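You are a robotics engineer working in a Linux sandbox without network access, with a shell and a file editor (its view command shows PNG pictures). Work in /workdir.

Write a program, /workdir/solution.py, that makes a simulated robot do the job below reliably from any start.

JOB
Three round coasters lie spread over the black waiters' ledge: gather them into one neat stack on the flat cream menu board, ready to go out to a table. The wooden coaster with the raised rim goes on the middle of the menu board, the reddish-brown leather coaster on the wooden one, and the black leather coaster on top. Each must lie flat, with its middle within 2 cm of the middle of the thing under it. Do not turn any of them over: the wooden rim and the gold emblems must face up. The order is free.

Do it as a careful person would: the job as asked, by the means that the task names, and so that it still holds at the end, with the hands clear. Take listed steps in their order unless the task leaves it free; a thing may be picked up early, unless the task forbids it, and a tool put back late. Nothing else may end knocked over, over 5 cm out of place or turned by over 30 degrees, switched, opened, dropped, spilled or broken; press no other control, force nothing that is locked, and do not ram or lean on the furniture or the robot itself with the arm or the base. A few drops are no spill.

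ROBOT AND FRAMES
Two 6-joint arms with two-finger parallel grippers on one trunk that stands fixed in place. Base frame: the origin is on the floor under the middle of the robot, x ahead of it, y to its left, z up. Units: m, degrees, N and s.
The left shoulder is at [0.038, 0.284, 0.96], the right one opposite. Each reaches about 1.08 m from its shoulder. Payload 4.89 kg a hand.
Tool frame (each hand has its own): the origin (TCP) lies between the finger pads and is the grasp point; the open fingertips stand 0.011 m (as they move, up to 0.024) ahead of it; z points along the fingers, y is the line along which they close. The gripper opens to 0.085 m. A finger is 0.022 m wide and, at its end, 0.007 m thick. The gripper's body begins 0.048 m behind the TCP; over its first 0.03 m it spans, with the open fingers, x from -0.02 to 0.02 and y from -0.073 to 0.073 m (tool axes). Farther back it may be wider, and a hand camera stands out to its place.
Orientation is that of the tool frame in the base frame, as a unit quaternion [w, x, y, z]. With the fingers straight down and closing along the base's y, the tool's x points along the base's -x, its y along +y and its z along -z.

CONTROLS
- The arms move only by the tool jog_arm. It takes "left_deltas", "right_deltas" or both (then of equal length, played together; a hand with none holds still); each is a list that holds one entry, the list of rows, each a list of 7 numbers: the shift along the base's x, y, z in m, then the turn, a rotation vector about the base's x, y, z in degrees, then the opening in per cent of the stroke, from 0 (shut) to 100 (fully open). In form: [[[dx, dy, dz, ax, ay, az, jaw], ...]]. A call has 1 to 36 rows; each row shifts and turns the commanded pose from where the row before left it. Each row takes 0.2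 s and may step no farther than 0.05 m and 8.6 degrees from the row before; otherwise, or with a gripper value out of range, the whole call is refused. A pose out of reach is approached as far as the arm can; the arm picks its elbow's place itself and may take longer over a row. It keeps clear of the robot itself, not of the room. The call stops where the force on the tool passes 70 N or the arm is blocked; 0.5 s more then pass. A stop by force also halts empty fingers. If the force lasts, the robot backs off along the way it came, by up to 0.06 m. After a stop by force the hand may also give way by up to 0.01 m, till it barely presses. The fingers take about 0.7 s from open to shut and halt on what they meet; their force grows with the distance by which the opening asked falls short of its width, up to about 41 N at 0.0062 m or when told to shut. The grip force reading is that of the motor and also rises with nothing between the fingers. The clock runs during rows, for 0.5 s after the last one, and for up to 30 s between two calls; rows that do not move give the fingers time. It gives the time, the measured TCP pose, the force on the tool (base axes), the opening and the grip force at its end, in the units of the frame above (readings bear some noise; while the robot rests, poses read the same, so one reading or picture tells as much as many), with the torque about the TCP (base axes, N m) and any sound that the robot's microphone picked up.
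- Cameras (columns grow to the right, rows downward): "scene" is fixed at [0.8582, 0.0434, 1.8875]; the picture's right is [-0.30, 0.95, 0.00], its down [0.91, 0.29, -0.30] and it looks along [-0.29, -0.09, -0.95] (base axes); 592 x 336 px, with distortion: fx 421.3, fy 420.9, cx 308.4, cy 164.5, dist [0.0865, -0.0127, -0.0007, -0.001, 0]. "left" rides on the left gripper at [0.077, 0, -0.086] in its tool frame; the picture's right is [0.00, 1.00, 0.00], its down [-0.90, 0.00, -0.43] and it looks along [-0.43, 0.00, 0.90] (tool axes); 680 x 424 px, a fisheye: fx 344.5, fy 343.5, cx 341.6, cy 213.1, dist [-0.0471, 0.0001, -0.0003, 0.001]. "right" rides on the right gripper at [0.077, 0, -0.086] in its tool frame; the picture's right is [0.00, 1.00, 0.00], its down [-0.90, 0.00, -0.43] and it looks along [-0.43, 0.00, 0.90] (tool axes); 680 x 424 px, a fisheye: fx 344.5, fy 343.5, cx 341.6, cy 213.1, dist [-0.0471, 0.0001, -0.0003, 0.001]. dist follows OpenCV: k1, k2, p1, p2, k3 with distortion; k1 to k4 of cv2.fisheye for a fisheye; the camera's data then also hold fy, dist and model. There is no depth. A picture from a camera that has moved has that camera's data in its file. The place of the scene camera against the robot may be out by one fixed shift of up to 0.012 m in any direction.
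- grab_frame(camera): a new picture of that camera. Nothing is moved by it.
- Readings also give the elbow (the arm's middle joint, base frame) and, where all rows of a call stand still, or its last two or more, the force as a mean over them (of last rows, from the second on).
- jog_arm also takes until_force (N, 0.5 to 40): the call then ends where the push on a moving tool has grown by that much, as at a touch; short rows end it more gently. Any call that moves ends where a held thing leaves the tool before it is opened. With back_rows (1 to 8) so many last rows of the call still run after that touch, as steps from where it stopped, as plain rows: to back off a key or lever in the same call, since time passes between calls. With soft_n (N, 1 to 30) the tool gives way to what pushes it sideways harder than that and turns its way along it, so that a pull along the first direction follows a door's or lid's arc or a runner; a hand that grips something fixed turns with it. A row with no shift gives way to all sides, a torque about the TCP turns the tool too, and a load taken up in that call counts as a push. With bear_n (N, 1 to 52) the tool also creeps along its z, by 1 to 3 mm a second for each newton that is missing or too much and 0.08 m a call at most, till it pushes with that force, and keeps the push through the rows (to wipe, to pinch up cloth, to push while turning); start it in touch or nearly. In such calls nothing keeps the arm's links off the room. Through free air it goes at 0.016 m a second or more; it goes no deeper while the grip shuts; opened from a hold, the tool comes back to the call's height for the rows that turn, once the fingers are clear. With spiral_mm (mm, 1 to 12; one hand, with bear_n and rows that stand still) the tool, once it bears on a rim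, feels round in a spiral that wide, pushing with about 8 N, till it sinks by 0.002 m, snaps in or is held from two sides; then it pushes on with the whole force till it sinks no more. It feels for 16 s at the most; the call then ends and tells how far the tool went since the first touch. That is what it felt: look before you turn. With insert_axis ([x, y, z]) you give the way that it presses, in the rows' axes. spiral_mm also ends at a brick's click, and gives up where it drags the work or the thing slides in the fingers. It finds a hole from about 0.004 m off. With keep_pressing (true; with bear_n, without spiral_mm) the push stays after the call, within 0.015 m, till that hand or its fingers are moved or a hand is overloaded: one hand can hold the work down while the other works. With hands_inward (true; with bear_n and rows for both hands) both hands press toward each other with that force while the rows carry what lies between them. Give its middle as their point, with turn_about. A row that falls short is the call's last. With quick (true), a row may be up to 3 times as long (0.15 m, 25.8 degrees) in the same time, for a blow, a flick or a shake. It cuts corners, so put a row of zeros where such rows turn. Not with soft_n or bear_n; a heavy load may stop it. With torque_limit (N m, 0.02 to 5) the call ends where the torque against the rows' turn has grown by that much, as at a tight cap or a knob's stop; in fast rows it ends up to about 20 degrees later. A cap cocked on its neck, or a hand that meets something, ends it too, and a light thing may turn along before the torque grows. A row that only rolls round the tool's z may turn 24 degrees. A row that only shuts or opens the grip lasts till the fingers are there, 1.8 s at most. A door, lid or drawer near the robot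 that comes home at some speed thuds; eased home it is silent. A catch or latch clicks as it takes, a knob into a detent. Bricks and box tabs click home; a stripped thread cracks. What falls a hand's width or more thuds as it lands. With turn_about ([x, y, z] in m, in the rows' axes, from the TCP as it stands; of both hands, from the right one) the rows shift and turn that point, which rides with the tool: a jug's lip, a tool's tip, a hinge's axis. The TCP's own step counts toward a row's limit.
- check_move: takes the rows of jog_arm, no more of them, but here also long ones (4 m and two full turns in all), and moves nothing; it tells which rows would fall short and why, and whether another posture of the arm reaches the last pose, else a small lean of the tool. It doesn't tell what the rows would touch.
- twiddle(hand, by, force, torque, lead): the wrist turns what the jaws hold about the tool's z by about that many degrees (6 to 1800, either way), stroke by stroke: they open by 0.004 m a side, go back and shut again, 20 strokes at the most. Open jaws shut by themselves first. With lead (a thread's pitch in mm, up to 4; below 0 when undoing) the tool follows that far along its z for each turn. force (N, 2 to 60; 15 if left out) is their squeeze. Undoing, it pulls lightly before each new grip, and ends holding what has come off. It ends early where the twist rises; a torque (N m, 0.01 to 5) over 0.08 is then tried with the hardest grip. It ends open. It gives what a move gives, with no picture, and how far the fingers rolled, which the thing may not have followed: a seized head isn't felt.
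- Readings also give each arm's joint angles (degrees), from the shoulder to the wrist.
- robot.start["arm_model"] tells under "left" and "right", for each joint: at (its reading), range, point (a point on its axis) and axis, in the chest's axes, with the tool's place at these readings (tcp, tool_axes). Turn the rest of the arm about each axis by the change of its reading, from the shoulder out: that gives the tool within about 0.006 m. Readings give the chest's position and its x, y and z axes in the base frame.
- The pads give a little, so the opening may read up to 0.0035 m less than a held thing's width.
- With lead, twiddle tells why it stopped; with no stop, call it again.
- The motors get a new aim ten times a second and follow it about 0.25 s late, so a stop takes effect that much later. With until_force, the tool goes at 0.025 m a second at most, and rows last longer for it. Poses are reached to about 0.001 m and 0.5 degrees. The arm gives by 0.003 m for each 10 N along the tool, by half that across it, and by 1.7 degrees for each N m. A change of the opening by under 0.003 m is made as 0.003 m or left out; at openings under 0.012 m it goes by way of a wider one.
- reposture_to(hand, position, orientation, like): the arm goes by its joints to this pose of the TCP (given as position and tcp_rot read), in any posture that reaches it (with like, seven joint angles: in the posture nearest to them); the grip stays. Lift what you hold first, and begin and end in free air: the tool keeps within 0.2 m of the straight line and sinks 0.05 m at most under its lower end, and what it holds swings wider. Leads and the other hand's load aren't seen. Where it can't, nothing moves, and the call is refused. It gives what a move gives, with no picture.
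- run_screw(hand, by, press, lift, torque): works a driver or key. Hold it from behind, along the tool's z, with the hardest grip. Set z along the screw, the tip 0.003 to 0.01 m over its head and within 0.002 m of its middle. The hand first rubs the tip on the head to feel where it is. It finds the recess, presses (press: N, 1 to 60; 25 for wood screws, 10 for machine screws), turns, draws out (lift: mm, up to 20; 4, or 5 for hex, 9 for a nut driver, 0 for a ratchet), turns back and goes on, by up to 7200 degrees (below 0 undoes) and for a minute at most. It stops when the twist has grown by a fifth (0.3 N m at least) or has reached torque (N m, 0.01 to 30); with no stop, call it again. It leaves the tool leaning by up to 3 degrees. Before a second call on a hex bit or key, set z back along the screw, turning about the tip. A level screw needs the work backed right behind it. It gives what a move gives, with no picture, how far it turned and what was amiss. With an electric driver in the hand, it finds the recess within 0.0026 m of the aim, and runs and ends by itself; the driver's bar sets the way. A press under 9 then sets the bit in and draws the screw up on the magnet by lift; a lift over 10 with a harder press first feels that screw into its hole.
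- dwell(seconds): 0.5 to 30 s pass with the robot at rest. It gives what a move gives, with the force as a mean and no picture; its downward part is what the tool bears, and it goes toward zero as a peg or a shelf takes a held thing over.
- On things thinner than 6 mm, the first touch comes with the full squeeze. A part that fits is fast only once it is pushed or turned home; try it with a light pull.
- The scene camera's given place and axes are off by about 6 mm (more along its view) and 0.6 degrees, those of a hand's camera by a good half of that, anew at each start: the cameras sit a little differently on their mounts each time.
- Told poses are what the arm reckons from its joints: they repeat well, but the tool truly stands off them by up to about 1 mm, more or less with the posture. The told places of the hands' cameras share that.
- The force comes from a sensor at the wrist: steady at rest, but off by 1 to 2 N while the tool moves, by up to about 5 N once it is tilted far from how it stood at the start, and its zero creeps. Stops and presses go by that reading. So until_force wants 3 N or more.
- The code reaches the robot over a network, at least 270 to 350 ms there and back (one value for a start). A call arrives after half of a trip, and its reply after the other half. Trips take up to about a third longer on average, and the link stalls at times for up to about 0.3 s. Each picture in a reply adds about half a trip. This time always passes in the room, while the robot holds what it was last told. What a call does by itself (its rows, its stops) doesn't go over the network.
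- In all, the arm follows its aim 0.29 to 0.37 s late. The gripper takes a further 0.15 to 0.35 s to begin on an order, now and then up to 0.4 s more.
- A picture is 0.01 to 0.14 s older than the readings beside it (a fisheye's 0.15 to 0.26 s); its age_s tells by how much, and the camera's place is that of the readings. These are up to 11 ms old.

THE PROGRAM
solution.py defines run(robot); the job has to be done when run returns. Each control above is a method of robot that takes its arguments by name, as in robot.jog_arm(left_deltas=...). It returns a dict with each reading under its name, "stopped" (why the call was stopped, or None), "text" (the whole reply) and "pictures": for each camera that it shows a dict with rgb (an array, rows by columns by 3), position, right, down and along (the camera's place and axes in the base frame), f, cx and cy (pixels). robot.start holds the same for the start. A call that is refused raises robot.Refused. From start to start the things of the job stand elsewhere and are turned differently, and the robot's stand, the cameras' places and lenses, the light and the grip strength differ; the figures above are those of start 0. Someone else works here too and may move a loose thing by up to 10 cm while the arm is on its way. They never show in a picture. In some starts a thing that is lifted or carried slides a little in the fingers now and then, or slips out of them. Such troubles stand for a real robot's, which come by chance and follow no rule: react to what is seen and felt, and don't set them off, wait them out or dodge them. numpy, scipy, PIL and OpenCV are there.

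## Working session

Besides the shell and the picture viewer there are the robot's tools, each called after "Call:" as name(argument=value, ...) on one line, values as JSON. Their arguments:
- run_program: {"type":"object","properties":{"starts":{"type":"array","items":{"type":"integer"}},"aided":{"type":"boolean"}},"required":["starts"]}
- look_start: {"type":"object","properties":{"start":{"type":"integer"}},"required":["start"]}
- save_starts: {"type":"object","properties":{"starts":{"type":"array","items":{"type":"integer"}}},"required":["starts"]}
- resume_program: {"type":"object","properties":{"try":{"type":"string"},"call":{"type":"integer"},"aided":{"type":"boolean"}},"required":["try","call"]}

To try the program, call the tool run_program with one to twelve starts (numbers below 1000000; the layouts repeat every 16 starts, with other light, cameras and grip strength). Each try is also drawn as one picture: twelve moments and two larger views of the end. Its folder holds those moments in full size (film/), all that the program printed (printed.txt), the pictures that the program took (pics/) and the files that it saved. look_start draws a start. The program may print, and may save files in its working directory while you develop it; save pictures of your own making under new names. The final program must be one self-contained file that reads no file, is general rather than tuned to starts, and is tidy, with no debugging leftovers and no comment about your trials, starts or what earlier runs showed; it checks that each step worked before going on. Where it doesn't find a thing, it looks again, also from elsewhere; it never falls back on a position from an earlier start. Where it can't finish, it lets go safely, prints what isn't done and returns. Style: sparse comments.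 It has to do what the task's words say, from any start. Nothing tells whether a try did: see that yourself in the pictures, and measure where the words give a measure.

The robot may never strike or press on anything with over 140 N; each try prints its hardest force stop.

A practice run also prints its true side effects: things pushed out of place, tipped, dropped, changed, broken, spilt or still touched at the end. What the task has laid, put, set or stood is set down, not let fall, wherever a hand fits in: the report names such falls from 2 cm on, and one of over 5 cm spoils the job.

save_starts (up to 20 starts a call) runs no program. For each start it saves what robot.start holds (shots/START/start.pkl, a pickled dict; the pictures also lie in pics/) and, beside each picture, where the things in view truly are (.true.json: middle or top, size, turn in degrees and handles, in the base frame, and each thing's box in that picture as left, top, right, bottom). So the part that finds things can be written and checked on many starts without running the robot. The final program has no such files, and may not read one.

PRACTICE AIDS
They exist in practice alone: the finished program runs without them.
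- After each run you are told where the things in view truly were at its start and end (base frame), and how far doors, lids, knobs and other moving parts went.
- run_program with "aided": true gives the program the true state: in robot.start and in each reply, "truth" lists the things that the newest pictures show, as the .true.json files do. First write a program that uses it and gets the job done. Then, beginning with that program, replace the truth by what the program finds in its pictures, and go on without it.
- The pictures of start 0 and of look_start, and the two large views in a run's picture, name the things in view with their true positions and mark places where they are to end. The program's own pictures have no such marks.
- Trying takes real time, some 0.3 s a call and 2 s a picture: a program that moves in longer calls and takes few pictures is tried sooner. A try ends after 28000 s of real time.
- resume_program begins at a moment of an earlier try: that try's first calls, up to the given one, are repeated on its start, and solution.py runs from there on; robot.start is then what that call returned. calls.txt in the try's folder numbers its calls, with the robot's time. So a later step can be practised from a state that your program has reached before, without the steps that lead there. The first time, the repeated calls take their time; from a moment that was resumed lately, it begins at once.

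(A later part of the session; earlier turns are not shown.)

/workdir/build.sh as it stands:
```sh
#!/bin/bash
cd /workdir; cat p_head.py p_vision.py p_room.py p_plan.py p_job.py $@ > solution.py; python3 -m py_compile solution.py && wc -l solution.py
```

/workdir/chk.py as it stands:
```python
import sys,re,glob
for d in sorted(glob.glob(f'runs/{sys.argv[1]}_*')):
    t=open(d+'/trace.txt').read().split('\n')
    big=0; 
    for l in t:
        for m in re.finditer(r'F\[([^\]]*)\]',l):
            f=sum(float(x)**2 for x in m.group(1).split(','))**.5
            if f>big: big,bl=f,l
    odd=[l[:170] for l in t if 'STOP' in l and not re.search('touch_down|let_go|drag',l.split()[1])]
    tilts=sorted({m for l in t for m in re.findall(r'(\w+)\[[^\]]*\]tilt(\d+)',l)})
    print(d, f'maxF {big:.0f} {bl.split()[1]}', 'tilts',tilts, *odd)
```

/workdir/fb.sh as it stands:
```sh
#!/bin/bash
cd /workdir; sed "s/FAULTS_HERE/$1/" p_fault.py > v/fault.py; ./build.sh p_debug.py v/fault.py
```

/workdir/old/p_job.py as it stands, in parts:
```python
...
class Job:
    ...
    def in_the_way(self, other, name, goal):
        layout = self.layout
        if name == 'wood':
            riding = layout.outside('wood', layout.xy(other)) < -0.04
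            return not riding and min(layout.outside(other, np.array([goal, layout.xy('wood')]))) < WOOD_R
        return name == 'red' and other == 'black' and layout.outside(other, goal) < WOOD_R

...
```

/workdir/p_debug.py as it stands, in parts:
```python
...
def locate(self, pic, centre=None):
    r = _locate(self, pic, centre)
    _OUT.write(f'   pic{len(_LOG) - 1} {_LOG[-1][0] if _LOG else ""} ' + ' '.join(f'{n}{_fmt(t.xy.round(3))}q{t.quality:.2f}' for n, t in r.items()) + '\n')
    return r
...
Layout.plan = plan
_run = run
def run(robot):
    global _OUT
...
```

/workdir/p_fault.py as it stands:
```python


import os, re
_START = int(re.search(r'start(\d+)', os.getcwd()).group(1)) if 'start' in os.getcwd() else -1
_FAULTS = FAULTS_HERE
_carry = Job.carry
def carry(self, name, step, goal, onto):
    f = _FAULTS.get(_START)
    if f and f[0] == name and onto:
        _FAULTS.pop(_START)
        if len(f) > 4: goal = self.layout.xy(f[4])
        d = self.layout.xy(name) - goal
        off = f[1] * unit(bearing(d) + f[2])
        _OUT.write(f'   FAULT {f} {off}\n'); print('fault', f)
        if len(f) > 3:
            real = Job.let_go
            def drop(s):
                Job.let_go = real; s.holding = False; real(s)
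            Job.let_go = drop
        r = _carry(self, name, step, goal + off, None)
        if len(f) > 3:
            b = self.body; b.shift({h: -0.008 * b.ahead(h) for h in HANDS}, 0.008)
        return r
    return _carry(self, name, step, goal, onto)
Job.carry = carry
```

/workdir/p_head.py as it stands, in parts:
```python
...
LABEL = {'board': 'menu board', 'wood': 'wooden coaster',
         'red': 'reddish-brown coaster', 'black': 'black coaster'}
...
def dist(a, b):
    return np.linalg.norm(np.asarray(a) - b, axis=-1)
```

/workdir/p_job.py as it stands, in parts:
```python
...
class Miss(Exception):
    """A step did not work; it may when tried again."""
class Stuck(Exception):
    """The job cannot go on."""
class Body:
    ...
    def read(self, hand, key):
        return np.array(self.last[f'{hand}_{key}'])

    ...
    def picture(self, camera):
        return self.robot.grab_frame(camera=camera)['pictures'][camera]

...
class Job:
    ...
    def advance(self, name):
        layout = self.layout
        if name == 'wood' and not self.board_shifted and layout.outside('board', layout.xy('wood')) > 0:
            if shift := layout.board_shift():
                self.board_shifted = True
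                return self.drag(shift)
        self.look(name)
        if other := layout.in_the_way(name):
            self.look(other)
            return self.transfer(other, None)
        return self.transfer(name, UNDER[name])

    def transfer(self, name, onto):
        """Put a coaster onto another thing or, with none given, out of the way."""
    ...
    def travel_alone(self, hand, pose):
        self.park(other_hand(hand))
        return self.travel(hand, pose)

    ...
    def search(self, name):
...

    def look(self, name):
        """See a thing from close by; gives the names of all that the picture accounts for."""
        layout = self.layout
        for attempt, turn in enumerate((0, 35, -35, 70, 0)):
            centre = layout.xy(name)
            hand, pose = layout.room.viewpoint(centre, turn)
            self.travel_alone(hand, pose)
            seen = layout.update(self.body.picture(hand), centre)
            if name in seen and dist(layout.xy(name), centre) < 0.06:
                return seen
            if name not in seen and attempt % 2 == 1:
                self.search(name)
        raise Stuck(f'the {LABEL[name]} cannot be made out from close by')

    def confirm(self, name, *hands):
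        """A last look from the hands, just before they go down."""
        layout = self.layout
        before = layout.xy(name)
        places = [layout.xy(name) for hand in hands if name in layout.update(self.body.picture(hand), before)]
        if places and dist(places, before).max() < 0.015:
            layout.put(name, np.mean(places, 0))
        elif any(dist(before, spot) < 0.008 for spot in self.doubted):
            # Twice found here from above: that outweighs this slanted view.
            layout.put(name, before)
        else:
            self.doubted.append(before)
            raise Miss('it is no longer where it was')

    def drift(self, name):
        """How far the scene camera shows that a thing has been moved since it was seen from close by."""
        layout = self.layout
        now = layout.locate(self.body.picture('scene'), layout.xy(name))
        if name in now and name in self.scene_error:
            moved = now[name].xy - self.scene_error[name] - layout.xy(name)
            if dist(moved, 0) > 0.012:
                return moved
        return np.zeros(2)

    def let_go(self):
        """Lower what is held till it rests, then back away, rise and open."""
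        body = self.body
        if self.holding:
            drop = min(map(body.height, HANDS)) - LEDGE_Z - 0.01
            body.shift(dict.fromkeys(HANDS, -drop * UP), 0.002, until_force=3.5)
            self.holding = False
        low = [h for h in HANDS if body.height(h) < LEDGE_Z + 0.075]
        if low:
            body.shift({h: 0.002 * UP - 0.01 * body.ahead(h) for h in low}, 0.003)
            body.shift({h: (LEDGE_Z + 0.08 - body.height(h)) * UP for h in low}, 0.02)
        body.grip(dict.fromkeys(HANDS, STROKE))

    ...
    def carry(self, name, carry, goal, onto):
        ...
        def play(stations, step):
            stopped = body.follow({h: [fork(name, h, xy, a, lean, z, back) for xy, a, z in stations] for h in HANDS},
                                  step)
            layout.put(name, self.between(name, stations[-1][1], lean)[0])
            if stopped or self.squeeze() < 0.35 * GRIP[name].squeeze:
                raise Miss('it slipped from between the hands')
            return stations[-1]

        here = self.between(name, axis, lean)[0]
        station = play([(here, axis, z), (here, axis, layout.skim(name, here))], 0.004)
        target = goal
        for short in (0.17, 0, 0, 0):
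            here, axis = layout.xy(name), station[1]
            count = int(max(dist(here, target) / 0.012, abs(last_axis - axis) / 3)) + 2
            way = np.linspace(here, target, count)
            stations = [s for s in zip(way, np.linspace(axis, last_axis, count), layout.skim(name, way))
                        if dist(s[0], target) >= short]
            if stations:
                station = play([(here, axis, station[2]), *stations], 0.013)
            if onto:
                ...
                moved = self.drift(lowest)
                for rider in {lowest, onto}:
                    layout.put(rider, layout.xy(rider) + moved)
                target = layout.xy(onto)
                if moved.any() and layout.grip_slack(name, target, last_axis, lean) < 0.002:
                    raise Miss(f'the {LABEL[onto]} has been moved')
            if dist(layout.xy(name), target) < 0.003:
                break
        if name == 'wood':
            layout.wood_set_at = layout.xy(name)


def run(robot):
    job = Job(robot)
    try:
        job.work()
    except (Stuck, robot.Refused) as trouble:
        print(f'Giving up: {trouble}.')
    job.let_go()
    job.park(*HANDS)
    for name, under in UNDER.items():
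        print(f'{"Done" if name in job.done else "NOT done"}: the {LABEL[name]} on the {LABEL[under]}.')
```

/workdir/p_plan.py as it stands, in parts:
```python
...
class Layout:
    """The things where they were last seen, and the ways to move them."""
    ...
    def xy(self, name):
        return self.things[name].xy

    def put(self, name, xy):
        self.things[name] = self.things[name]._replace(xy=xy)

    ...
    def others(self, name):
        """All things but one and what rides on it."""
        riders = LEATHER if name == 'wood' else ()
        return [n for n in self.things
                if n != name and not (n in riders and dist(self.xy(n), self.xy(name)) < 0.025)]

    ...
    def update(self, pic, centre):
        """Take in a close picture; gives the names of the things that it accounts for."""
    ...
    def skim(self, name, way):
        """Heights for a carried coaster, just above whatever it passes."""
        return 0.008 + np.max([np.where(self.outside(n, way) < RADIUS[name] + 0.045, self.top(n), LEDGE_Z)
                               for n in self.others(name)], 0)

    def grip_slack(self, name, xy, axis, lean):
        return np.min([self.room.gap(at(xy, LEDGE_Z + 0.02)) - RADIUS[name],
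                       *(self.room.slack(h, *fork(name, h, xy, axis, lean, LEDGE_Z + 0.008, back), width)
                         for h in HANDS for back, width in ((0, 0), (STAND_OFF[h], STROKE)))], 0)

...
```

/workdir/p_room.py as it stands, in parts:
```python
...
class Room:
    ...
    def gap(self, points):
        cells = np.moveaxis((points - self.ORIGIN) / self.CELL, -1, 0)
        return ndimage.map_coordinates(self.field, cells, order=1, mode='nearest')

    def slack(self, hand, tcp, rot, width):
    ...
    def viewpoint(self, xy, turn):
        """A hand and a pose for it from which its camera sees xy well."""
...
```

```bash
cd /workdir && grep -n -A200 FAULT runs/023_start74/trace.txt | grep -v travel | cut -c1-185 | sed -n 8,75p; echo; grep -n -A60 FAULT runs/023_start75/trace.txt | grep -E "pic[0-9]|truth" | cut -c1-170 | head -14
```

```text
147-   truth wood[0.645,0.009,0.962] menu[0.644,0.009,0.952] coas[0.67,0.185,0.956] coas[0.715,0.192,0.952]
148-   pic26 left black[0.715,0.194]q0.73 red[0.669,0.187]q1.00 board[0.645,0.01]q0.73 wood[0.645,0.009]q0.84
149-   truth wood[0.645,0.009,0.962] menu[0.644,0.009,0.952] coas[0.67,0.185,0.956] coas[0.715,0.192,0.952]
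150-   pic27 scene black[0.715,0.202]q0.74 red[0.67,0.195]q1.00 wood[0.645,0.018]q0.61
152-   truth wood[0.645,0.009,0.962] menu[0.644,0.009,0.952] coas[0.67,0.185,0.956] coas[0.715,0.192,0.952]
153-   pic28 left black[0.715,0.193]q0.73 red[0.669,0.186]q1.00 wood[0.646,0.008]q0.56
154-   PLAN red at [0.6691,0.1864] Carry(lean=1, first_axis=np.int64(-60), last_axis=np.int64(-60))
157-   truth wood[0.645,0.009,0.962] menu[0.644,0.009,0.952] coas[0.67,0.185,0.956] coas[0.715,0.192,0.952]
158-   pic29 left red[0.671,0.185]q1.00
159-   truth wood[0.645,0.009,0.962] menu[0.644,0.009,0.952] coas[0.67,0.185,0.956] coas[0.715,0.192,0.952]
160-   pic30 right red[0.672,0.18]q1.00 wood[0.645,0.01]q0.50
161-279 clamp:972 l [0.6283,0.257,1.0333] F[0.2,-0.3,1.1] Tz0.00 o0.0178 g0.0 | r [0.7006,0.1313,1.032] F[0.2,0.2,-0.1] Tz0.01 o0.0444 g0.0
162-282 clamp:973 l [0.6314,0.2532,1.008] F[-0.2,-0.4,0.2] Tz0.01 o0.0181 g0.1 | r [0.704,0.1271,1.0062] F[-0.3,0.2,0.1] Tz0.01 o0.0444 g0.1
163-284 clamp:974 l [0.6307,0.2535,0.9851] F[-0.3,-0.3,0.5] Tz0.01 o0.0181 g0.0 | r [0.7041,0.1271,0.9825] F[-0.2,-0.1,0.] Tz0.03 o0.0444 g0.0
164-286 touch_down:997 l [0.6308,0.2538,0.9797] F[-0.1,-0.3,1.] Tz0.00 o0.0181 g0.1
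165-287 touch_down:997 r [0.7039,0.1272,0.9769] F[0.2,0.2,-0.1] Tz0.01 o0.0444 g0.1
166-291 clamp:981 r [0.6908,0.1496,0.9766] F[0.6,0.1,-0.5] Tz0.02 o0.0444 g0.1
167-293 clamp:985 l [0.6375,0.2409,0.9803] F[-0.3,0.8,1.7] Tz-0.01 o0.0181 g0.1
168-295 let_go:918 l [0.6323,0.2491,0.9817] F[0.4,-0.4,0.1] Tz-0.01 o0.0181 g0.0 | r [0.6959,0.1411,0.9786] F[0.2,0.1,-0.8] Tz0.01 o0.0444 g0.0
169-297 let_go:919 l [0.6322,0.2494,1.0299] F[-0.4,-0.4,0.4] Tz-0.01 o0.0181 g0.0 | r [0.696,0.1414,1.0296] F[0.1,0.3,-0.4] Tz0.00 o0.0444 g0.0
170-299 let_go:920 l [0.6323,0.2494,1.0297] F[0.1,-0.5,0.3] Tz-0.01 o0.0851 g0.1 | r [0.696,0.1414,1.0295] F[0.2,0.1,-0.3] Tz0.00 o0.0847 g0.1
173-   truth wood[0.645,0.009,0.962] menu[0.644,0.009,0.952] coas[0.664,0.197,0.956]tilt4 coas[0.715,0.192,0.952]
174-   pic31 left red[0.665,0.2]q1.00 board[0.645,0.01]q0.73 wood[0.645,0.009]q0.88
175-   truth wood[0.645,0.009,0.962] menu[0.644,0.009,0.952] coas[0.664,0.197,0.956]tilt4 coas[0.715,0.192,0.952]
176-   pic32 scene black[0.715,0.202]q0.75 red[0.663,0.208]q1.00 wood[0.645,0.018]q0.64
178-   truth wood[0.645,0.009,0.962] menu[0.644,0.009,0.952] coas[0.664,0.197,0.956]tilt4 coas[0.715,0.192,0.952]
179-   pic33 left red[0.665,0.198]q1.00 wood[0.647,0.008]q0.58
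180-   PLAN red at [0.6654,0.1978] Drag(name='red', spot=array([0.572, 0.188]), hand='right', heading=20)
183-   truth wood[0.645,0.009,0.962] menu[0.644,0.009,0.952] coas[0.664,0.197,0.956]tilt4 coas[0.715,0.192,0.952]
184-   pic34 right black[0.708,0.189]q0.72 red[0.659,0.195]q1.00 wood[0.641,0.014]q0.48
185-325 drag:945 r [0.6393,0.1885,1.0405] F[0.7,-0.4,0.] Tz0.04 o0.0 g17.6
186-328 drag:947 r [0.661,0.1962,0.9928] F[1.1,0.1,0.1] Tz0.03 o0.0 g17.5
187-330 drag:948 r [0.6611,0.1967,0.983] F[0.8,-0.1,1.] Tz0.03 o0.0 g17.6 STOP stopped in row 8 (right hand): the force on the tool changed
188-332 drag:950 r [0.6611,0.1967,0.983] F[1.3,-0.2,3.1] Tz0.04 o0.0 g17.2
189-337 drag:954 r [0.5738,0.1883,0.9807] F[1.1,0.1,0.1] Tz0.03 o0.0 g17.3
190-339 drag:955 r [0.5742,0.1883,0.9937] F[0.9,-0.8,-0.3] Tz0.06 o0.0 g17.3
191-340 let_go:918 r [0.5647,0.1847,0.9953] F[1.1,-0.2,-0.3] Tz0.03 o0.0 g18.1
192-342 let_go:919 r [0.5645,0.1845,1.0301] F[0.8,-0.5,-0.9] Tz0.03 o0.0 g18.3
193-344 let_go:920 l [0.4501,0.4494,1.2195] F[-0.6,0.1,0.] Tz-0.01 o0.0851 g0.0 | r [0.5646,0.1845,1.0299] F[1.,-0.4,-0.9] Tz0.04 o0.0847 g0.0
196-   truth wood[0.645,0.009,0.962] menu[0.644,0.009,0.952] coas[0.622,0.193,0.952] coas[0.715,0.192,0.952]
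197-   pic35 left black[0.716,0.193]q0.76 red[0.622,0.195]q1.00 board[0.646,0.009]q0.52 wood[0.648,0.011]q0.37
198-   PLAN red at [0.6225,0.1946] Drag(name='red', spot=array([0.572, 0.188]), hand='right', heading=20)
201-   truth wood[0.645,0.009,0.962] menu[0.644,0.009,0.952] coas[0.622,0.193,0.952] coas[0.715,0.192,0.952]
202-   pic36 right black[0.707,0.189]q0.88 red[0.618,0.191]q1.00 wood[0.639,0.013]q0.56
203-366 drag:945 r [0.5962,0.1849,1.0414] F[1.1,-0.3,0.] Tz0.05 o0.0 g17.7
204-369 drag:947 r [0.6196,0.1921,0.9922] F[0.4,-0.4,0.3] Tz0.03 o0.0 g17.5
205-372 drag:948 r [0.6195,0.192,0.9797] F[0.6,-0.3,1.] Tz0.04 o0.0 g15.2 STOP stopped in row 10 (right hand): the force on the tool change
206-374 drag:950 r [0.6195,0.192,0.9797] F[0.8,-0.3,3.9] Tz0.06 o0.0 g12.3
207-377 drag:954 r [0.5748,0.1884,0.9798] F[1.7,-0.2,3.9] Tz0.04 o0.0 g11.9
208-378 drag:955 r [0.5742,0.1889,0.9897] F[0.9,-0.3,-0.3] Tz0.03 o0.0 g18.0
209-380 let_go:918 r [0.5655,0.1853,0.9916] F[0.9,0.4,-0.3] Tz0.00 o0.0 g17.3
210-382 let_go:919 r [0.5648,0.185,1.0302] F[0.8,-0.4,-0.4] Tz0.03 o0.0 g17.8
211-384 let_go:920 l [0.4501,0.4502,1.2205] F[0.2,-0.2,0.] Tz0.01 o0.0851 g0.1 | r [0.5648,0.1851,1.0303] F[0.9,-0.4,-0.8] Tz0.03 o0.0851 g0.0
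214-   truth wood[0.645,0.009,0.962] menu[0.644,0.009,0.952] coas[0.577,0.189,0.952] coas[0.715,0.192,0.952]
215-   pic37 left black[0.716,0.193]q0.76 red[0.578,0.19]q1.00 board[0.646,0.009]q0.51 wood[0.648,0.011]q0.38
216-   PLAN red at [0.5777,0.1905] Carry(lean=1, first_axis=np.int64(-130), last_axis=np.int64(-130))
219-   truth wood[0.645,0.009,0.962] menu[0.644,0.009,0.952] coas[0.577,0.189,0.952] coas[0.715,0.192,0.952]
220-   pic38 left black[0.718,0.191]q0.93 red[0.58,0.188]q1.00
221-   truth wood[0.645,0.009,0.962] menu[0.644,0.009,0.952] coas[0.577,0.189,0.952] coas[0.715,0.192,0.952]
222-   pic39 right red[0.574,0.185]q1.00 wood[0.637,0.009]q0.56
223-408 clamp:972 l [0.6299,0.2527,1.0297] F[0.,-0.8,0.5] Tz-0.02 o0.0185 g0.0 | r [0.538,0.1404,1.0277] F[0.,-0.1,-0.9] Tz0.01 o0.0444 g0.1
224-410 clamp:973 l [0.6294,0.2489,1.0046] F[-0.5,-0.1,0.8] Tz0.00 o0.0185 g0.0 | r [0.5355,0.1375,1.0024] F[0.3,0.1,-0.3] Tz0.02 o0.0444 g0.1
225-412 clamp:974 l [0.6295,0.2494,0.9804] F[0.1,-0.2,0.4] Tz0.01 o0.0185 g0.1 | r [0.5356,0.1378,0.9785] F[0.2,-0.1,0.] Tz0.01 o0.0444 g0.0
226-414 touch_down:999 l [0.6298,0.2493,0.9755] F[0.2,-1.,1.5] Tz0.02 o0.0185 g0.1 STOP stopped in row 6 (left hand): the force on the tool changed 
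227-416 touch_down:1003 l [0.6297,0.2494,0.9755] F[-0.1,-0.9,0.9] Tz0.02 o0.0185 g0.0
228-418 touch_down:999 r [0.5355,0.1373,0.9718] F[0.4,0.1,1.1] Tz0.02 o0.0444 g0.1 STOP stopped in row 6 (right hand): the force on the tool changed
229-419 touch_down:1003 r [0.5354,0.1374,0.9718] F[0.2,0.1,0.8] Tz0.02 o0.0444 g0.1
230-422 clamp:981 r [0.5524,0.1591,0.9719] F[-0.2,-0.2,-0.3] Tz0.01 o0.0444 g0.1

60-   truth wood[0.654,0.068,0.962]tilt4 menu[0.597,-0.031,0.952] coas[0.479,0.086,0.952] coas[0.624,0.129,0.952]
61-   pic10 left red[0.475,0.085]q0.63 board[0.592,-0.03]q0.96 wood[0.648,0.069]q0.66
62-   truth wood[0.654,0.068,0.962]tilt4 menu[0.597,-0.031,0.952] coas[0.479,0.086,0.952] coas[0.624,0.129,0.952]
63-   pic11 scene board[0.579,-0.035]q0.66 wood[0.639,0.064]q0.72
65-   truth wood[0.654,0.068,0.962]tilt4 menu[0.597,-0.031,0.952] coas[0.479,0.086,0.952] coas[0.624,0.129,0.952]
66-   pic12 left red[0.476,0.085]q0.68 board[0.593,-0.031]q0.75 wood[0.649,0.067]q0.87
68-   truth wood[0.654,0.068,0.962]tilt4 menu[0.597,-0.031,0.952] coas[0.479,0.086,0.952] coas[0.624,0.129,0.952]
69-   pic13 left red[0.476,0.086]q1.00 board[0.593,-0.03]q0.51 wood[0.651,0.067]q0.81
71-   truth wood[0.654,0.068,0.962]tilt4 menu[0.597,-0.031,0.952] coas[0.479,0.086,0.952] coas[0.624,0.129,0.952]
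72-   pic14 left red[0.476,0.083]q0.78 board[0.593,-0.033]q0.94 wood[0.649,0.065]q0.65
74-   truth wood[0.654,0.068,0.962]tilt4 menu[0.597,-0.031,0.952] coas[0.479,0.086,0.952] coas[0.624,0.129,0.952]
75-   pic15 scene red[0.464,0.082]q1.00 board[0.581,-0.036]q0.94 wood[0.639,0.064]q0.68
77-   truth wood[0.654,0.068,0.962]tilt4 menu[0.597,-0.031,0.952] coas[0.479,0.086,0.952] coas[0.624,0.129,0.952]
78-   pic16 left red[0.476,0.085]q1.00 board[0.593,-0.032]q0.68 wood[0.65,0.066]q0.93
```

```bash
cd /workdir && tail -14 runs/023_start74/trace.txt | cut -c1-200; python3 - <<'EOF'
import re,glob
# how often does the scene camera show the target during a carry?
for run in sorted(glob.glob('runs/02[123]_*')):
    L=open(run+'/trace.txt').read().split('\n'); out=[]
    for i,l in enumerate(L):
        if re.match(r'\s+pic\d+ scene',l):
            prev=[x for x in L[max(0,i-2):i] if 'truth' not in x]
            if prev and 'play' in prev[-1]: out.append(''.join(k[0] for k in ('board','wood') if k in l) or '-')
    print(run[5:],' '.join(out))
EOF
```

```text
414 touch_down:999 l [0.6298,0.2493,0.9755] F[0.2,-1.,1.5] Tz0.02 o0.0185 g0.1 STOP stopped in row 6 (left hand): the force on the tool changed 
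416 touch_down:1003 l [0.6297,0.2494,0.9755] F[-0.1,-0.9,0.9] Tz0.02 o0.0185 g0.0
418 touch_down:999 r [0.5355,0.1373,0.9718] F[0.4,0.1,1.1] Tz0.02 o0.0444 g0.1 STOP stopped in row 6 (right hand): the force on the tool changed
419 touch_down:1003 r [0.5354,0.1374,0.9718] F[0.2,0.1,0.8] Tz0.02 o0.0444 g0.1
422 clamp:981 r [0.5524,0.1591,0.9719] F[-0.2,-0.2,-0.3] Tz0.01 o0.0444 g0.1
425 clamp:985 l [0.6216,0.2402,0.9754] F[3.1,3.5,0.] Tz-0.04 o0.0185 g0.1
426 clamp:990 l [0.6217,0.2403,0.9754] F[3.8,4.,-0.3] Tz-0.06 o0.0185 g0.1 | r [0.5516,0.1578,0.9721] F[-3.8,-4.5,0.7] Tz0.07 o0.0448 g0.1
428 play:1019 l [0.622,0.2404,0.9876] F[4.4,4.8,-0.2] Tz-0.06 o0.0185 g0.0 | r [0.5521,0.1578,0.9836] F[-4.4,-5.1,-0.7] Tz0.08 o0.0448 g0.6
430 play:1019 l [0.6284,0.2181,0.9879] F[3.9,5.,0.3] Tz-0.04 o0.0185 g0.2 | r [0.5585,0.1354,0.9834] F[-3.9,-4.3,-0.5] Tz0.06 o0.0451 g0.7
   truth wood[0.645,0.009,0.962] menu[0.644,0.009,0.952] coas[0.591,0.176,0.964]tilt1 coas[0.715,0.192,0.952]
   pic40 scene black[0.715,0.202]q0.95 board[0.645,0.018]q0.66 wood[0.645,0.018]q0.71
436 play:1019 l [0.6808,0.0533,1.0046] F[3.5,4.7,0.6] Tz-0.05 o0.0185 g0.1 | r [0.6108,-0.0292,1.] F[-3.8,-4.1,-0.9] Tz0.04 o0.0451 g1.2
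   truth wood[0.645,0.009,0.962] menu[0.644,0.009,0.952] coas[0.643,0.011,0.981] coas[0.715,0.192,0.952]
   pic41 scene wood[0.687,-0.006]q0.43
021_start52 bw w bw - bw -
021_start56 w w bw - w -
021_start57 w w bw - - -
021_start58 w w bw - b w
021_start59 w w bw - - -
021_start60 w bw bw - bw -
021_start61 w w bw - w -
021_start62 bw w - - - -
021_start63 w w bw b bw -
022_start64 w w - - w -
022_start65 w bw - - bw -
022_start66 bw w bw - w w - -
022_start67 w w w
022_start68 bw w bw - bw -
022_start69 w w - -
022_start70 w bw bw - w -
022_start71 bw w bw - bw -
023_start67 w w w w bw - bw -
023_start69 w w - - - -
023_start72 w w bw - bw -
023_start73 w w bw - w -
023_start74 w w bw w
023_start75 
023_start76 w bw bw - bw -
023_start77 w w bw - w -
```

```bash
cd /workdir && python3 - <<'EOF'
s=open('p_room.py').read()
s=s.replace("""        cells = np.moveaxis((points - self.ORIGIN) / self.CELL, -1, 0)
        return ndimage.map_coordinates(self.field, cells, order=1, mode='nearest')
""","""        cells = (points.reshape(-1, 3) - self.ORIGIN) / self.CELL
        return ndimage.map_coordinates(self.field, cells.T, order=1, mode='nearest').reshape(points.shape[:-1])
""")
open('p_room.py','w').write(s)

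s=open('p_job.py').read()
s=s.replace("""        if other := layout.in_the_way(name):
            self.look(other)
            return self.transfer(other, None)
""","""        other = layout.in_the_way(name)
        if other and other in self.glance(other):
            return self.transfer(other, None)
""")
old=s[s.index("    def look(self, name):"):s.index("    def confirm(")]
new='''    def glance(self, name, turn=0):
        """One close picture of a thing's place; gives the names of all that it accounts for."""
        centre = self.layout.xy(name)
        hand, pose = self.layout.room.viewpoint(centre, turn)
        self.travel_alone(hand, pose)
        return self.layout.update(self.body.picture(hand), centre)

    def look(self, name):
        """Glance, and search if need be, till a thing is seen from close by."""
        for attempt, turn in enumerate((0, 35, -35, 70, 0)):
            centre = self.layout.xy(name)
            seen = self.glance(name, turn)
            if name in seen and dist(self.layout.xy(name), centre) < 0.06:
                return seen
            if name not in seen and attempt % 2 == 1:
                self.search(name)
        raise Stuck(f'the {LABEL[name]} cannot be made out from close by')

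'''
s=s.replace(old,new)
old=s[s.index("    def drift(self, name):"):s.index("    def let_go(")]
new='''    def track(self, name):
        """Follow a thing with the scene camera, in case it has been moved since it was seen from close by."""
        layout = self.layout
        now = layout.locate(self.body.picture('scene'), layout.xy(name)).get(name)
        if now and now.quality > 0.55 and name in self.scene_error:
            moved = now.xy - self.scene_error[name] - layout.xy(name)
            if dist(moved, 0) > 0.012:
                for rider in layout.things.keys() - layout.others(name):
                    layout.put(rider, layout.xy(rider) + moved)

'''
s=s.replace(old,new)
old=s[s.index("        target = goal\n"):s.index("        if name == 'wood':\n            layout.wood_set_at")]
new='''        for short in (0.17, 0, 0):
            here, axis = layout.xy(name), station[1]
            count = int(max(dist(here, goal) / 0.012, abs(last_axis - axis) / 3)) + 2
            way = np.linspace(here, goal, count)
            stations = [s for s in zip(way, np.linspace(axis, last_axis, count), layout.skim(name, way))
                        if dist(s[0], goal) >= short]
            if stations:
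                station = play([(here, axis, station[2]), *stations], 0.013)
            if onto and short:
                self.track('board' if name == 'wood' else 'wood')
                goal, planned = layout.xy(onto), goal
                if dist(goal, planned) > 0.01 and layout.grip_slack(name, goal, last_axis, lean) < 0.002:
                    raise Miss(f'the {LABEL[onto]} has been moved')
            if dist(layout.xy(name), goal) < 0.003:
                break
'''
s=s.replace(old,new)
s=s.replace("""    except (Stuck, robot.Refused) as trouble:
        print(f'Giving up: {trouble}.')
""","""    except Exception as trouble:
        print(f'Giving up: {trouble!r}')
""")
open('p_job.py','w').write(s)

s=open('p_fault.py').read()
s=s.replace("    if f and f[0] == name and onto:","    if isinstance(f, tuple) and f[0] == name and onto:")
s+='''

_mode = _FAULTS.get(_START)
if _mode == 'probe':
    _mark = Layout.mark_ledge
    def mark(self):
        _mark(self)
        pts = self.ledge.points; c = self.xy('board')
        self.ledge = ConvexHull(c + (pts - c) * 0.55, incremental=True)
    Layout.mark_ledge = mark
if _mode == 'shift':
    _best = Layout.best_slack
    def best(self, name, xy):
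        r = _best(self, name, xy)
        if len(xy) == 49: r = np.where(dist(xy, xy[0]) < 0.025, 0.0, r)
        return r
    Layout.best_slack = best
if _mode == 'clear':
    _plan2 = Layout.plan; _once = []
    def plan2(self, name, *a):
        if name == 'red' and not _once:
            _once.append(1); return None
        return _plan2(self, name, *a)
    Layout.plan = plan2
if _mode == 'spare':
    _adv = Job.advance; _once = []
    def adv(self, name):
        if name == 'red' and not _once:
            _once.append(1); self.look('black'); return self.transfer('black', 'wood')
        return _adv(self, name)
    Job.advance = adv
if _mode == 'drift':
    _track = Job.track; _once = []
    def track(self, name):
        if name == 'wood' and not _once:
            _once.append(1); self.scene_error[name] = self.scene_error.get(name, np.zeros(2)) + (0.02, 0.02)
        return _track(self, name)
    Job.track = track
'''
open('p_fault.py','w').write(s)
s=open('p_debug.py').read()
s=s.replace("_run = run\n","""_work = Job.work
def work(self):
    try: _work(self)
    except Exception:
        import traceback; _OUT.write(traceback.format_exc()); raise
Job.work = work
for _m in ('probe', 'drag'):
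    def _wrap(f, m):
        def g(self, d):
            _OUT.write(f'   {m.upper()} {d}\\n'); return f(self, d)
        return g
    setattr(Job, _m, _wrap(getattr(Job, _m), _m))
_run = run
""")
open('p_debug.py','w').write(s)
EOF
./fb.sh "{74:('red',0.04,0,1,'black'),75:('wood',0.07,0,1,'black'),78:'probe',79:'shift',80:'clear',81:'spare',82:'drift'}"
```

```text
1175 solution.py
```

Call:
run_program(starts=[74,75,78,79,80,81,82], aided=true)

```text
start 74: the program ran to its end; ended at 497 s after 211 calls; force stops 0; side effects: none; picture: runs/024_start74/film.png
truly, at the start (base frame, m): wooden coaster middle [0.819, -0.139, 0.958], turned 73.0 degrees; menu board middle [0.644, 0.009, 0.952], turned 76.0 degrees; coaster middle [0.568, 0.248, 0.952], turned -121.0 degrees; coaster middle [0.715, 0.192, 0.952], turned -128.0 degrees; steel straw middle [0.882, 0.023, 1.047], turned -18.0 degrees
truly, at the end (base frame, m): wooden coaster middle [0.647, 0.008, 0.962], turned 72.0 degrees; menu board middle [0.644, 0.009, 0.952], turned 76.0 degrees; coaster middle [0.645, 0.011, 0.973], turned -126.0 degrees; coaster middle [0.645, 0.014, 0.977], turned -128.0 degrees
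fault ('red', 0.04, 0, 1, 'black')
reddish-brown coaster: it is not between the hands; looking again
Done: the wooden coaster on the menu board.
Done: the reddish-brown coaster on the wooden coaster.
Done: the black coaster on the reddish-brown coaster.

start 75: the program ran to its end; ended at 336 s after 143 calls; force stops 0; side effects: none; picture: runs/024_start75/film.png
truly, at the start (base frame, m): wooden coaster middle [0.822, -0.189, 0.958], turned -25.0 degrees; menu board middle [0.597, -0.031, 0.952], turned 45.0 degrees; coaster middle [0.479, 0.086, 0.952], turned 60.0 degrees; coaster middle [0.624, 0.129, 0.952], turned 131.0 degrees
truly, at the end (base frame, m): wooden coaster middle [0.594, -0.031, 0.962], turned -19.0 degrees; menu board middle [0.597, -0.031, 0.952], turned 45.0 degrees; coaster middle [0.592, -0.03, 0.973], turned 62.0 degrees; coaster middle [0.591, -0.028, 0.977], turned 132.0 degrees
fault ('wood', 0.07, 0, 1, 'black')
Done: the wooden coaster on the menu board.
Done: the reddish-brown coaster on the wooden coaster.
Done: the black coaster on the reddish-brown coaster.

start 78: the program ran to its end; ended at 325 s after 137 calls; force stops 0; side effects: none; picture: runs/024_start78/film.png
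truly, at the start (base frame, m): wooden coaster middle [0.929, -0.216, 0.958], turned 52.0 degrees; menu board middle [0.702, -0.019, 0.952], turned 49.0 degrees; coaster middle [0.779, 0.131, 0.952], turned -16.0 degrees; coaster middle [0.759, 0.325, 0.952], turned -99.0 degrees
truly, at the end (base frame, m): wooden coaster middle [0.698, -0.021, 0.962], turned 60.0 degrees; menu board middle [0.702, -0.019, 0.952], turned 49.0 degrees; coaster middle [0.698, -0.021, 0.973], turned -14.0 degrees; coaster middle [0.699, -0.02, 0.977], turned -96.0 degrees
Done: the wooden coaster on the menu board.
Done: the reddish-brown coaster on the wooden coaster.
Done: the black coaster on the reddish-brown coaster.

start 79: the program ran to its end; ended at 384 s after 162 calls; force stops 0; side effects: none; picture: runs/024_start79/film.png
truly, at the start (base frame, m): wooden coaster middle [0.815, -0.092, 0.958], turned -138.0 degrees; menu board middle [0.676, 0.045, 0.952], turned 140.0 degrees; coaster middle [0.532, 0.109, 0.952], turned 38.0 degrees; coaster middle [0.841, 0.298, 0.952], turned 58.0 degrees
truly, at the end (base frame, m): wooden coaster middle [0.784, 0.08, 0.962], turned -141.0 degrees; menu board middle [0.783, 0.081, 0.952], turned 140.0 degrees; coaster middle [0.783, 0.08, 0.973], turned 37.0 degrees; coaster middle [0.782, 0.08, 0.977], turned 57.0 degrees
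Done: the wooden coaster on the menu board.
Done: the reddish-brown coaster on the wooden coaster.
Done: the black coaster on the reddish-brown coaster.

start 80: the program ran to its end; ended at 314 s after 125 calls; force stops 0; side effects: none; picture: runs/024_start80/film.png
truly, at the start (base frame, m): wooden coaster middle [0.795, -0.23, 0.958], turned -62.0 degrees; menu board middle [0.634, -0.062, 0.952], turned -140.0 degrees; coaster middle [0.585, 0.166, 0.952], turned 50.0 degrees; coaster middle [0.709, 0.247, 0.952], turned -63.0 degrees
truly, at the end (base frame, m): wooden coaster middle [0.635, -0.067, 0.962], turned -67.0 degrees; menu board middle [0.634, -0.062, 0.952], turned -140.0 degrees; coaster middle [0.636, -0.068, 0.973], turned 51.0 degrees; coaster middle [0.636, -0.068, 0.977], turned -63.0 degrees
Done: the wooden coaster on the menu board.
Done: the reddish-brown coaster on the wooden coaster.
Done: the black coaster on the reddish-brown coaster.

start 81: the program ran to its end; ended at 472 s after 193 calls; force stops 0; side effects: none; picture: runs/024_start81/film.png
truly, at the start (base frame, m): wooden coaster middle [0.886, -0.213, 0.958], turned 5.0 degrees; menu board middle [0.794, 0.039, 0.952], turned -101.0 degrees; coaster middle [0.556, 0.115, 0.952], turned 81.0 degrees; coaster middle [0.648, 0.19, 0.952], turned 37.0 degrees
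truly, at the end (base frame, m): wooden coaster middle [0.792, 0.038, 0.962], turned -1.0 degrees; menu board middle [0.794, 0.039, 0.952], turned -101.0 degrees; coaster middle [0.793, 0.038, 0.977], turned 81.0 degrees; coaster middle [0.79, 0.049, 0.973], turned 37.0 degrees
reddish-brown coaster: it slipped from between the hands; looking again
Giving up: Stuck('the black coaster cannot be made out from close by')
Done: the wooden coaster on the menu board.
Done: the reddish-brown coaster on the wooden coaster.
NOT done: the black coaster on the reddish-brown coaster.

start 82: the program ran to its end; ended at 428 s after 186 calls; force stops 0; side effects: none; picture: runs/024_start82/film.png
truly, at the start (base frame, m): wooden coaster middle [0.83, -0.263, 0.958], turned -4.0 degrees; menu board middle [0.67, -0.086, 0.952], turned -24.0 degrees; coaster middle [0.738, 0.109, 0.952], turned -160.0 degrees; coaster middle [0.467, 0.073, 0.952], turned -81.0 degrees; steel straw middle [0.925, 0.001, 1.051], turned -42.0 degrees; steel straw middle [0.937, 0.017, 1.059], turned -46.0 degrees
truly, at the end (base frame, m): wooden coaster middle [0.666, -0.089, 0.962], turned 7.0 degrees; menu board middle [0.67, -0.086, 0.952], turned -24.0 degrees; coaster middle [0.668, -0.085, 0.973], turned -161.0 degrees; coaster middle [0.67, -0.081, 0.977], turned -80.0 degrees
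reddish-brown coaster: it slipped from between the hands; looking again
Done: the wooden coaster on the menu board.
Done: the reddish-brown coaster on the wooden coaster.
Done: the black coaster on the reddish-brown coaster.
```

```bash
cd /workdir && cat > ts.py <<'EOF'
import sys,re
prev=None
for n,l in enumerate(open(f'runs/{sys.argv[1]}/trace.txt'),1):
    l=l.rstrip()
    if 'truth' in l:
        l=' '.join(x for x in l.split() if not x.startswith('stee'))
        if l==prev: continue
        prev=l
    elif not re.search(r'pic\d|PLAN|FAULT|DRAG|PROBE|Error|STOP.*held|play',l): continue
    if 'play' in l and len(sys.argv)<3: continue
    print(n,l.replace('np.int64','').replace('array','')[:175])
EOF
python3 chk.py 024; python3 ts.py 024_start79 | head -30; echo; python3 ts.py 024_start81 p | sed -n '24,80p'; grep -c PROBE runs/024_start78/trace.txt; grep -E "DRAG|PLAN" runs/024_start80/trace.txt | cut -c1-150
```

```text
runs/024_start74 maxF 10 clamp:994 tilts [('coas', '1'), ('coas', '4'), ('wood', '1')]
runs/024_start75 maxF 10 play:1023 tilts [('wood', '3'), ('wood', '4')]
runs/024_start78 maxF 10 clamp:994 tilts [('coas', '1'), ('wood', '1')] 45 probe:935 r [0.8377,-0.2092,0.976] F[-0.7,-0.3,2.1] Tz0.02 o0.0 g20.6 STOP stopped in row 29 (right hand): the force on the tool change
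runs/024_start79 maxF 10 play:1023 tilts [('coas', '1'), ('wood', '1')]
runs/024_start80 maxF 10 play:1023 tilts [('wood', '1')]
runs/024_start81 maxF 9 play:1023 tilts []
runs/024_start82 maxF 11 play:1023 tilts [('coas', '1'), ('wood', '1')]
6 truth wood[0.815,-0.092,0.958] menu[0.676,0.045,0.952] coas[0.532,0.109,0.952] coas[0.841,0.298,0.952]
14    pic3 left red[0.534,0.109]q0.71 board[0.676,0.046]q0.96 wood[0.813,-0.092]q0.97
16    pic4 scene red[0.538,0.109]q1.00 board[0.684,0.047]q0.77 wood[0.821,-0.092]q0.85
17    DRAG Drag(name='board', spot=([0.69578901, 0.02567386]), hand='right', heading=20)
21    pic5 right red[0.528,0.105]q0.46 board[0.673,0.042]q0.84 wood[0.797,-0.092]q0.34
34 truth wood[0.815,-0.092,0.958] menu[0.698,0.03,0.952] coas[0.532,0.109,0.952] coas[0.841,0.298,0.952]
35    pic6 left red[0.535,0.109]q0.51 board[0.698,0.03]q0.95 wood[0.813,-0.092]q0.99
37    pic7 scene red[0.538,0.109]q1.00 board[0.706,0.031]q0.81 wood[0.821,-0.092]q0.87
41    pic8 right board[0.695,0.028]q0.98 wood[0.811,-0.095]q0.91
42    PLAN wood at [0.8113,-0.0946] Carry(lean=15, first_axis=(-70), last_axis=(-70))
46    pic9 left board[0.701,0.03]q0.70 wood[0.815,-0.09]q0.96
48    pic10 right wood[0.816,-0.095]q0.80
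56 truth wood[0.813,-0.083,0.97]tilt1 menu[0.783,0.081,0.952] coas[0.532,0.109,0.952] coas[0.841,0.298,0.952]
57    pic11 scene red[0.538,0.109]q1.00 wood[0.823,-0.083]q0.59
65 truth wood[0.699,0.028,0.962] menu[0.783,0.081,0.952] coas[0.532,0.109,0.952] coas[0.841,0.298,0.952]
66    pic12 left red[0.535,0.109]q0.50 board[0.783,0.08]q0.54 wood[0.698,0.028]q0.94
69    pic13 left board[0.784,0.081]q0.72 wood[0.699,0.029]q0.98
71    pic14 scene wood[0.704,0.028]q0.83
74    pic15 left red[0.535,0.109]q0.49 board[0.782,0.08]q0.54 wood[0.699,0.028]q0.96
75    PLAN wood at [0.6986,0.0297] Carry(lean=15, first_axis=(-100), last_axis=(-100))
79    pic16 left red[0.538,0.111]q1.00 wood[0.7,0.029]q0.91
81    pic17 right red[0.532,0.104]q0.46 wood[0.699,0.023]q0.70
89 truth wood[0.702,0.041,0.971] menu[0.783,0.081,0.952] coas[0.532,0.109,0.952] coas[0.841,0.298,0.952]
90    pic18 scene wood[0.71,0.049]q0.53
98 truth wood[0.784,0.08,0.962] menu[0.783,0.081,0.952] coas[0.532,0.109,0.952] coas[0.841,0.298,0.952]
99    pic19 left board[0.783,0.081]q0.70 wood[0.784,0.08]q0.90
101    pic20 scene board[0.79,0.082]q0.65 wood[0.79,0.081]q0.69
104    pic21 left red[0.532,0.109]q1.00
105    PLAN red at [0.5317,0.109] Drag(name='red', spot=([0.584, 0.104]), hand='right', heading=20)
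106    DRAG Drag(name='red', spot=([0.584, 0.104]), hand='right', heading=20)

74    pic14 right red[0.56,0.116]q0.54 black[0.651,0.191]q1.00
86 truth wood[0.792,0.038,0.962] menu[0.794,0.039,0.952] coas[0.556,0.115,0.952] coas[0.653,0.152,0.952]
87    pic15 left red[0.554,0.115]q1.00 black[0.65,0.152]q1.00 wood[0.788,0.039]q0.80
88    PLAN black at [0.6503,0.1521] Carry(lean=1, first_axis=(-90), last_axis=(-90))
92    pic16 left black[0.65,0.153]q1.00
94    pic17 right red[0.558,0.117]q0.60 black[0.654,0.153]q1.00 wood[0.788,0.041]q0.63
104 197 play:1023 l [0.6527,0.2224,0.9863] F[0.9,5.1,-0.6] Tz0.03 o0.0184 g0.0 | r [0.6531,0.1136,0.9837] F[-1.6,-5.7,-0.4] Tz0.12 o0.0439 g0.4
105 199 play:1023 l [0.6613,0.2147,0.9867] F[0.5,5.1,-1.] Tz0.00 o0.0184 g0.2 | r [0.661,0.1059,0.984] F[-1.2,-5.3,0.] Tz0.06 o0.0439 g0.7
106 truth wood[0.792,0.038,0.962] menu[0.794,0.039,0.952] coas[0.556,0.115,0.952] coas[0.661,0.158,0.964]
107    pic18 scene board[0.798,0.041]q0.65 wood[0.795,0.041]q0.79
108 204 play:1023 l [0.7912,0.0951,1.0037] F[1.3,4.4,-0.3] Tz0.02 o0.0184 g0.2 | r [0.7917,-0.0139,1.0011] F[-1.3,-4.6,-0.2] Tz0.09 o0.0439 g0.8
115 truth wood[0.792,0.038,0.962] menu[0.794,0.039,0.952] coas[0.556,0.115,0.952] coas[0.792,0.038,0.973]
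116    pic19 left black[0.789,0.038]q1.00 board[0.791,0.039]q0.73 wood[0.788,0.038]q0.92
118    pic20 scene black[0.795,0.04]q1.00 board[0.798,0.041]q0.71 wood[0.795,0.04]q0.68
121    pic21 left red[0.553,0.115]q1.00
124    pic22 left black[0.789,0.038]q1.00 board[0.791,0.039]q0.73 wood[0.788,0.038]q0.91
125    PLAN black at [0.7934,0.0386] Carry(lean=1, first_axis=(-80), last_axis=(-60))
129    pic23 left black[0.789,0.039]q1.00 wood[0.789,0.039]q0.81
131    pic24 right black[0.792,0.039]q1.00 wood[0.792,0.04]q0.72
140 261 play:1023 l [0.7803,0.1065,1.0043] F[-1.4,4.8,-1.] Tz-0.02 o0.0177 g0.0 | r [0.8,0.0006,1.0023] F[1.9,-4.6,-0.6] Tz-0.12 o0.0444 g0.6
141 263 play:1023 l [0.7802,0.1064,1.0042] F[-1.3,4.7,-0.8] Tz-0.02 o0.0177 g0.1 | r [0.8001,0.0006,1.0024] F[2.,-4.5,-0.1] Tz-0.12 o0.0444 g0.2
142 267 play:1023 l [0.7599,-0.0773,0.9835] F[-0.3,-0.1,0.7] Tz0.02 o0.0177 g0.1 | r [0.8129,-0.1665,0.9819] F[0.1,0.1,0.3] Tz0.02 o0.0444 g0.2
149 truth wood[0.792,0.038,0.962] menu[0.794,0.039,0.952] coas[0.556,0.115,0.952] coas[0.79,0.049,0.973]
150    pic25 left board[0.791,0.039]q0.76 wood[0.788,0.038]q0.88
152    pic26 scene board[0.798,0.041]q0.72 wood[0.795,0.04]q0.67
155    pic27 left red[0.553,0.115]q1.00
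156    PLAN red at [0.5531,0.1149] Drag(name='red', spot=([0.596, 0.104]), hand='right', heading=20)
157    DRAG Drag(name='red', spot=([0.596, 0.104]), hand='right', heading=20)
161    pic28 right red[0.559,0.115]q1.00
173 truth wood[0.792,0.038,0.962] menu[0.794,0.039,0.952] coas[0.593,0.104,0.952] coas[0.79,0.049,0.973]
174    pic29 left red[0.59,0.104]q1.00
175    PLAN red at [0.59,0.1045] Carry(lean=1, first_axis=(-90), last_axis=(-90))
179    pic30 left red[0.591,0.106]q1.00
181    pic31 right red[0.594,0.105]q1.00 wood[0.783,0.039]q0.35
191 362 play:1023 l [0.5934,0.1755,0.9825] F[0.3,5.2,-0.5] Tz0.02 o0.0177 g0.1 | r [0.5928,0.0671,0.9798] F[-0.7,-5.3,-0.6] Tz0.00 o0.0444 g0.1
192 364 play:1023 l [0.6263,0.1621,0.987] F[-0.4,6.6,-0.2] Tz-0.01 o0.0177 g0.3 | r [0.6253,0.0536,0.9842] F[-0.4,-6.4,-0.3] Tz-0.05 o0.0444 g0.6
193 truth wood[0.792,0.038,0.962] menu[0.794,0.039,0.952] coas[0.626,0.105,0.964] coas[0.79,0.049,0.973]
194    pic32 scene board[0.798,0.041]q0.73 wood[0.795,0.04]q0.85
195 369 play:1023 l [0.7929,0.0949,1.0034] F[0.6,4.8,-0.2] Tz0.03 o0.0177 g0.2 | r [0.7923,-0.0138,1.001] F[-0.9,-4.8,-0.7] Tz0.06 o0.0449 g1.3
202 truth wood[0.792,0.038,0.962] menu[0.794,0.039,0.952] coas[0.793,0.038,0.977] coas[0.79,0.049,0.973]
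203    pic33 left red[0.792,0.037]q1.00 board[0.791,0.039]q0.77 wood[0.788,0.038]q0.88
205    pic34 scene red[0.797,0.042]q1.00 board[0.798,0.041]q0.71 wood[0.795,0.04]q0.66
209    pic35 right board[0.798,0.038]q0.60 wood[0.796,0.04]q0.41
212    pic36 right red[0.796,0.044]q0.65 wood[0.794,0.039]q0.50
215    pic37 scene red[0.797,0.042]q1.00 board[0.798,0.041]q0.74 wood[0.795,0.04]q0.82
218    pic38 left red[0.791,0.038]q0.80 wood[0.786,0.039]q0.88
222    pic39 right board[0.799,0.039]q0.54
226    pic40 left black[0.786,0.039]q0.43
229    pic41 left red[0.79,0.039]q1.00 board[0.792,0.04]q0.72 wood[0.789,0.039]q0.91
232    pic42 left red[0.791,0.037]q1.00 board[0.792,0.038]q0.75 wood[0.789,0.038]q0.82
235    pic43 scene red[0.796,0.04]q1.00 board[0.798,0.041]q0.75 wood[0.795,0.041]q0.83
238    pic44 left red[0.788,0.04]q0.82 wood[0.786,0.039]q0.91
242    pic45 right board[0.799,0.039]q0.56
246    pic46 left black[0.786,0.039]q0.47
249    pic47 left red[0.79,0.038]q1.00 board[0.791,0.039]q0.73 wood[0.788,0.038]q0.92
1
   PLAN wood at [0.7941,-0.2301] Carry(lean=15, first_axis=np.int64(-60), last_axis=np.int64(-60))
   DRAG Drag(name='black', spot=array([ 0.764, -0.016]), hand='right', heading=20)
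   PLAN red at [0.5883,0.1629] Carry(lean=1, first_axis=np.int64(-120), last_axis=np.int64(-120))
   PLAN black at [0.7666,-0.0179] Drag(name='black', spot=array([0.728, 0.068]), hand='right', heading=20)
   DRAG Drag(name='black', spot=array([0.728, 0.068]), hand='right', heading=20)
   PLAN black at [0.731,0.0642] Carry(lean=1, first_axis=np.int64(-90), last_axis=np.int64(-90))
```

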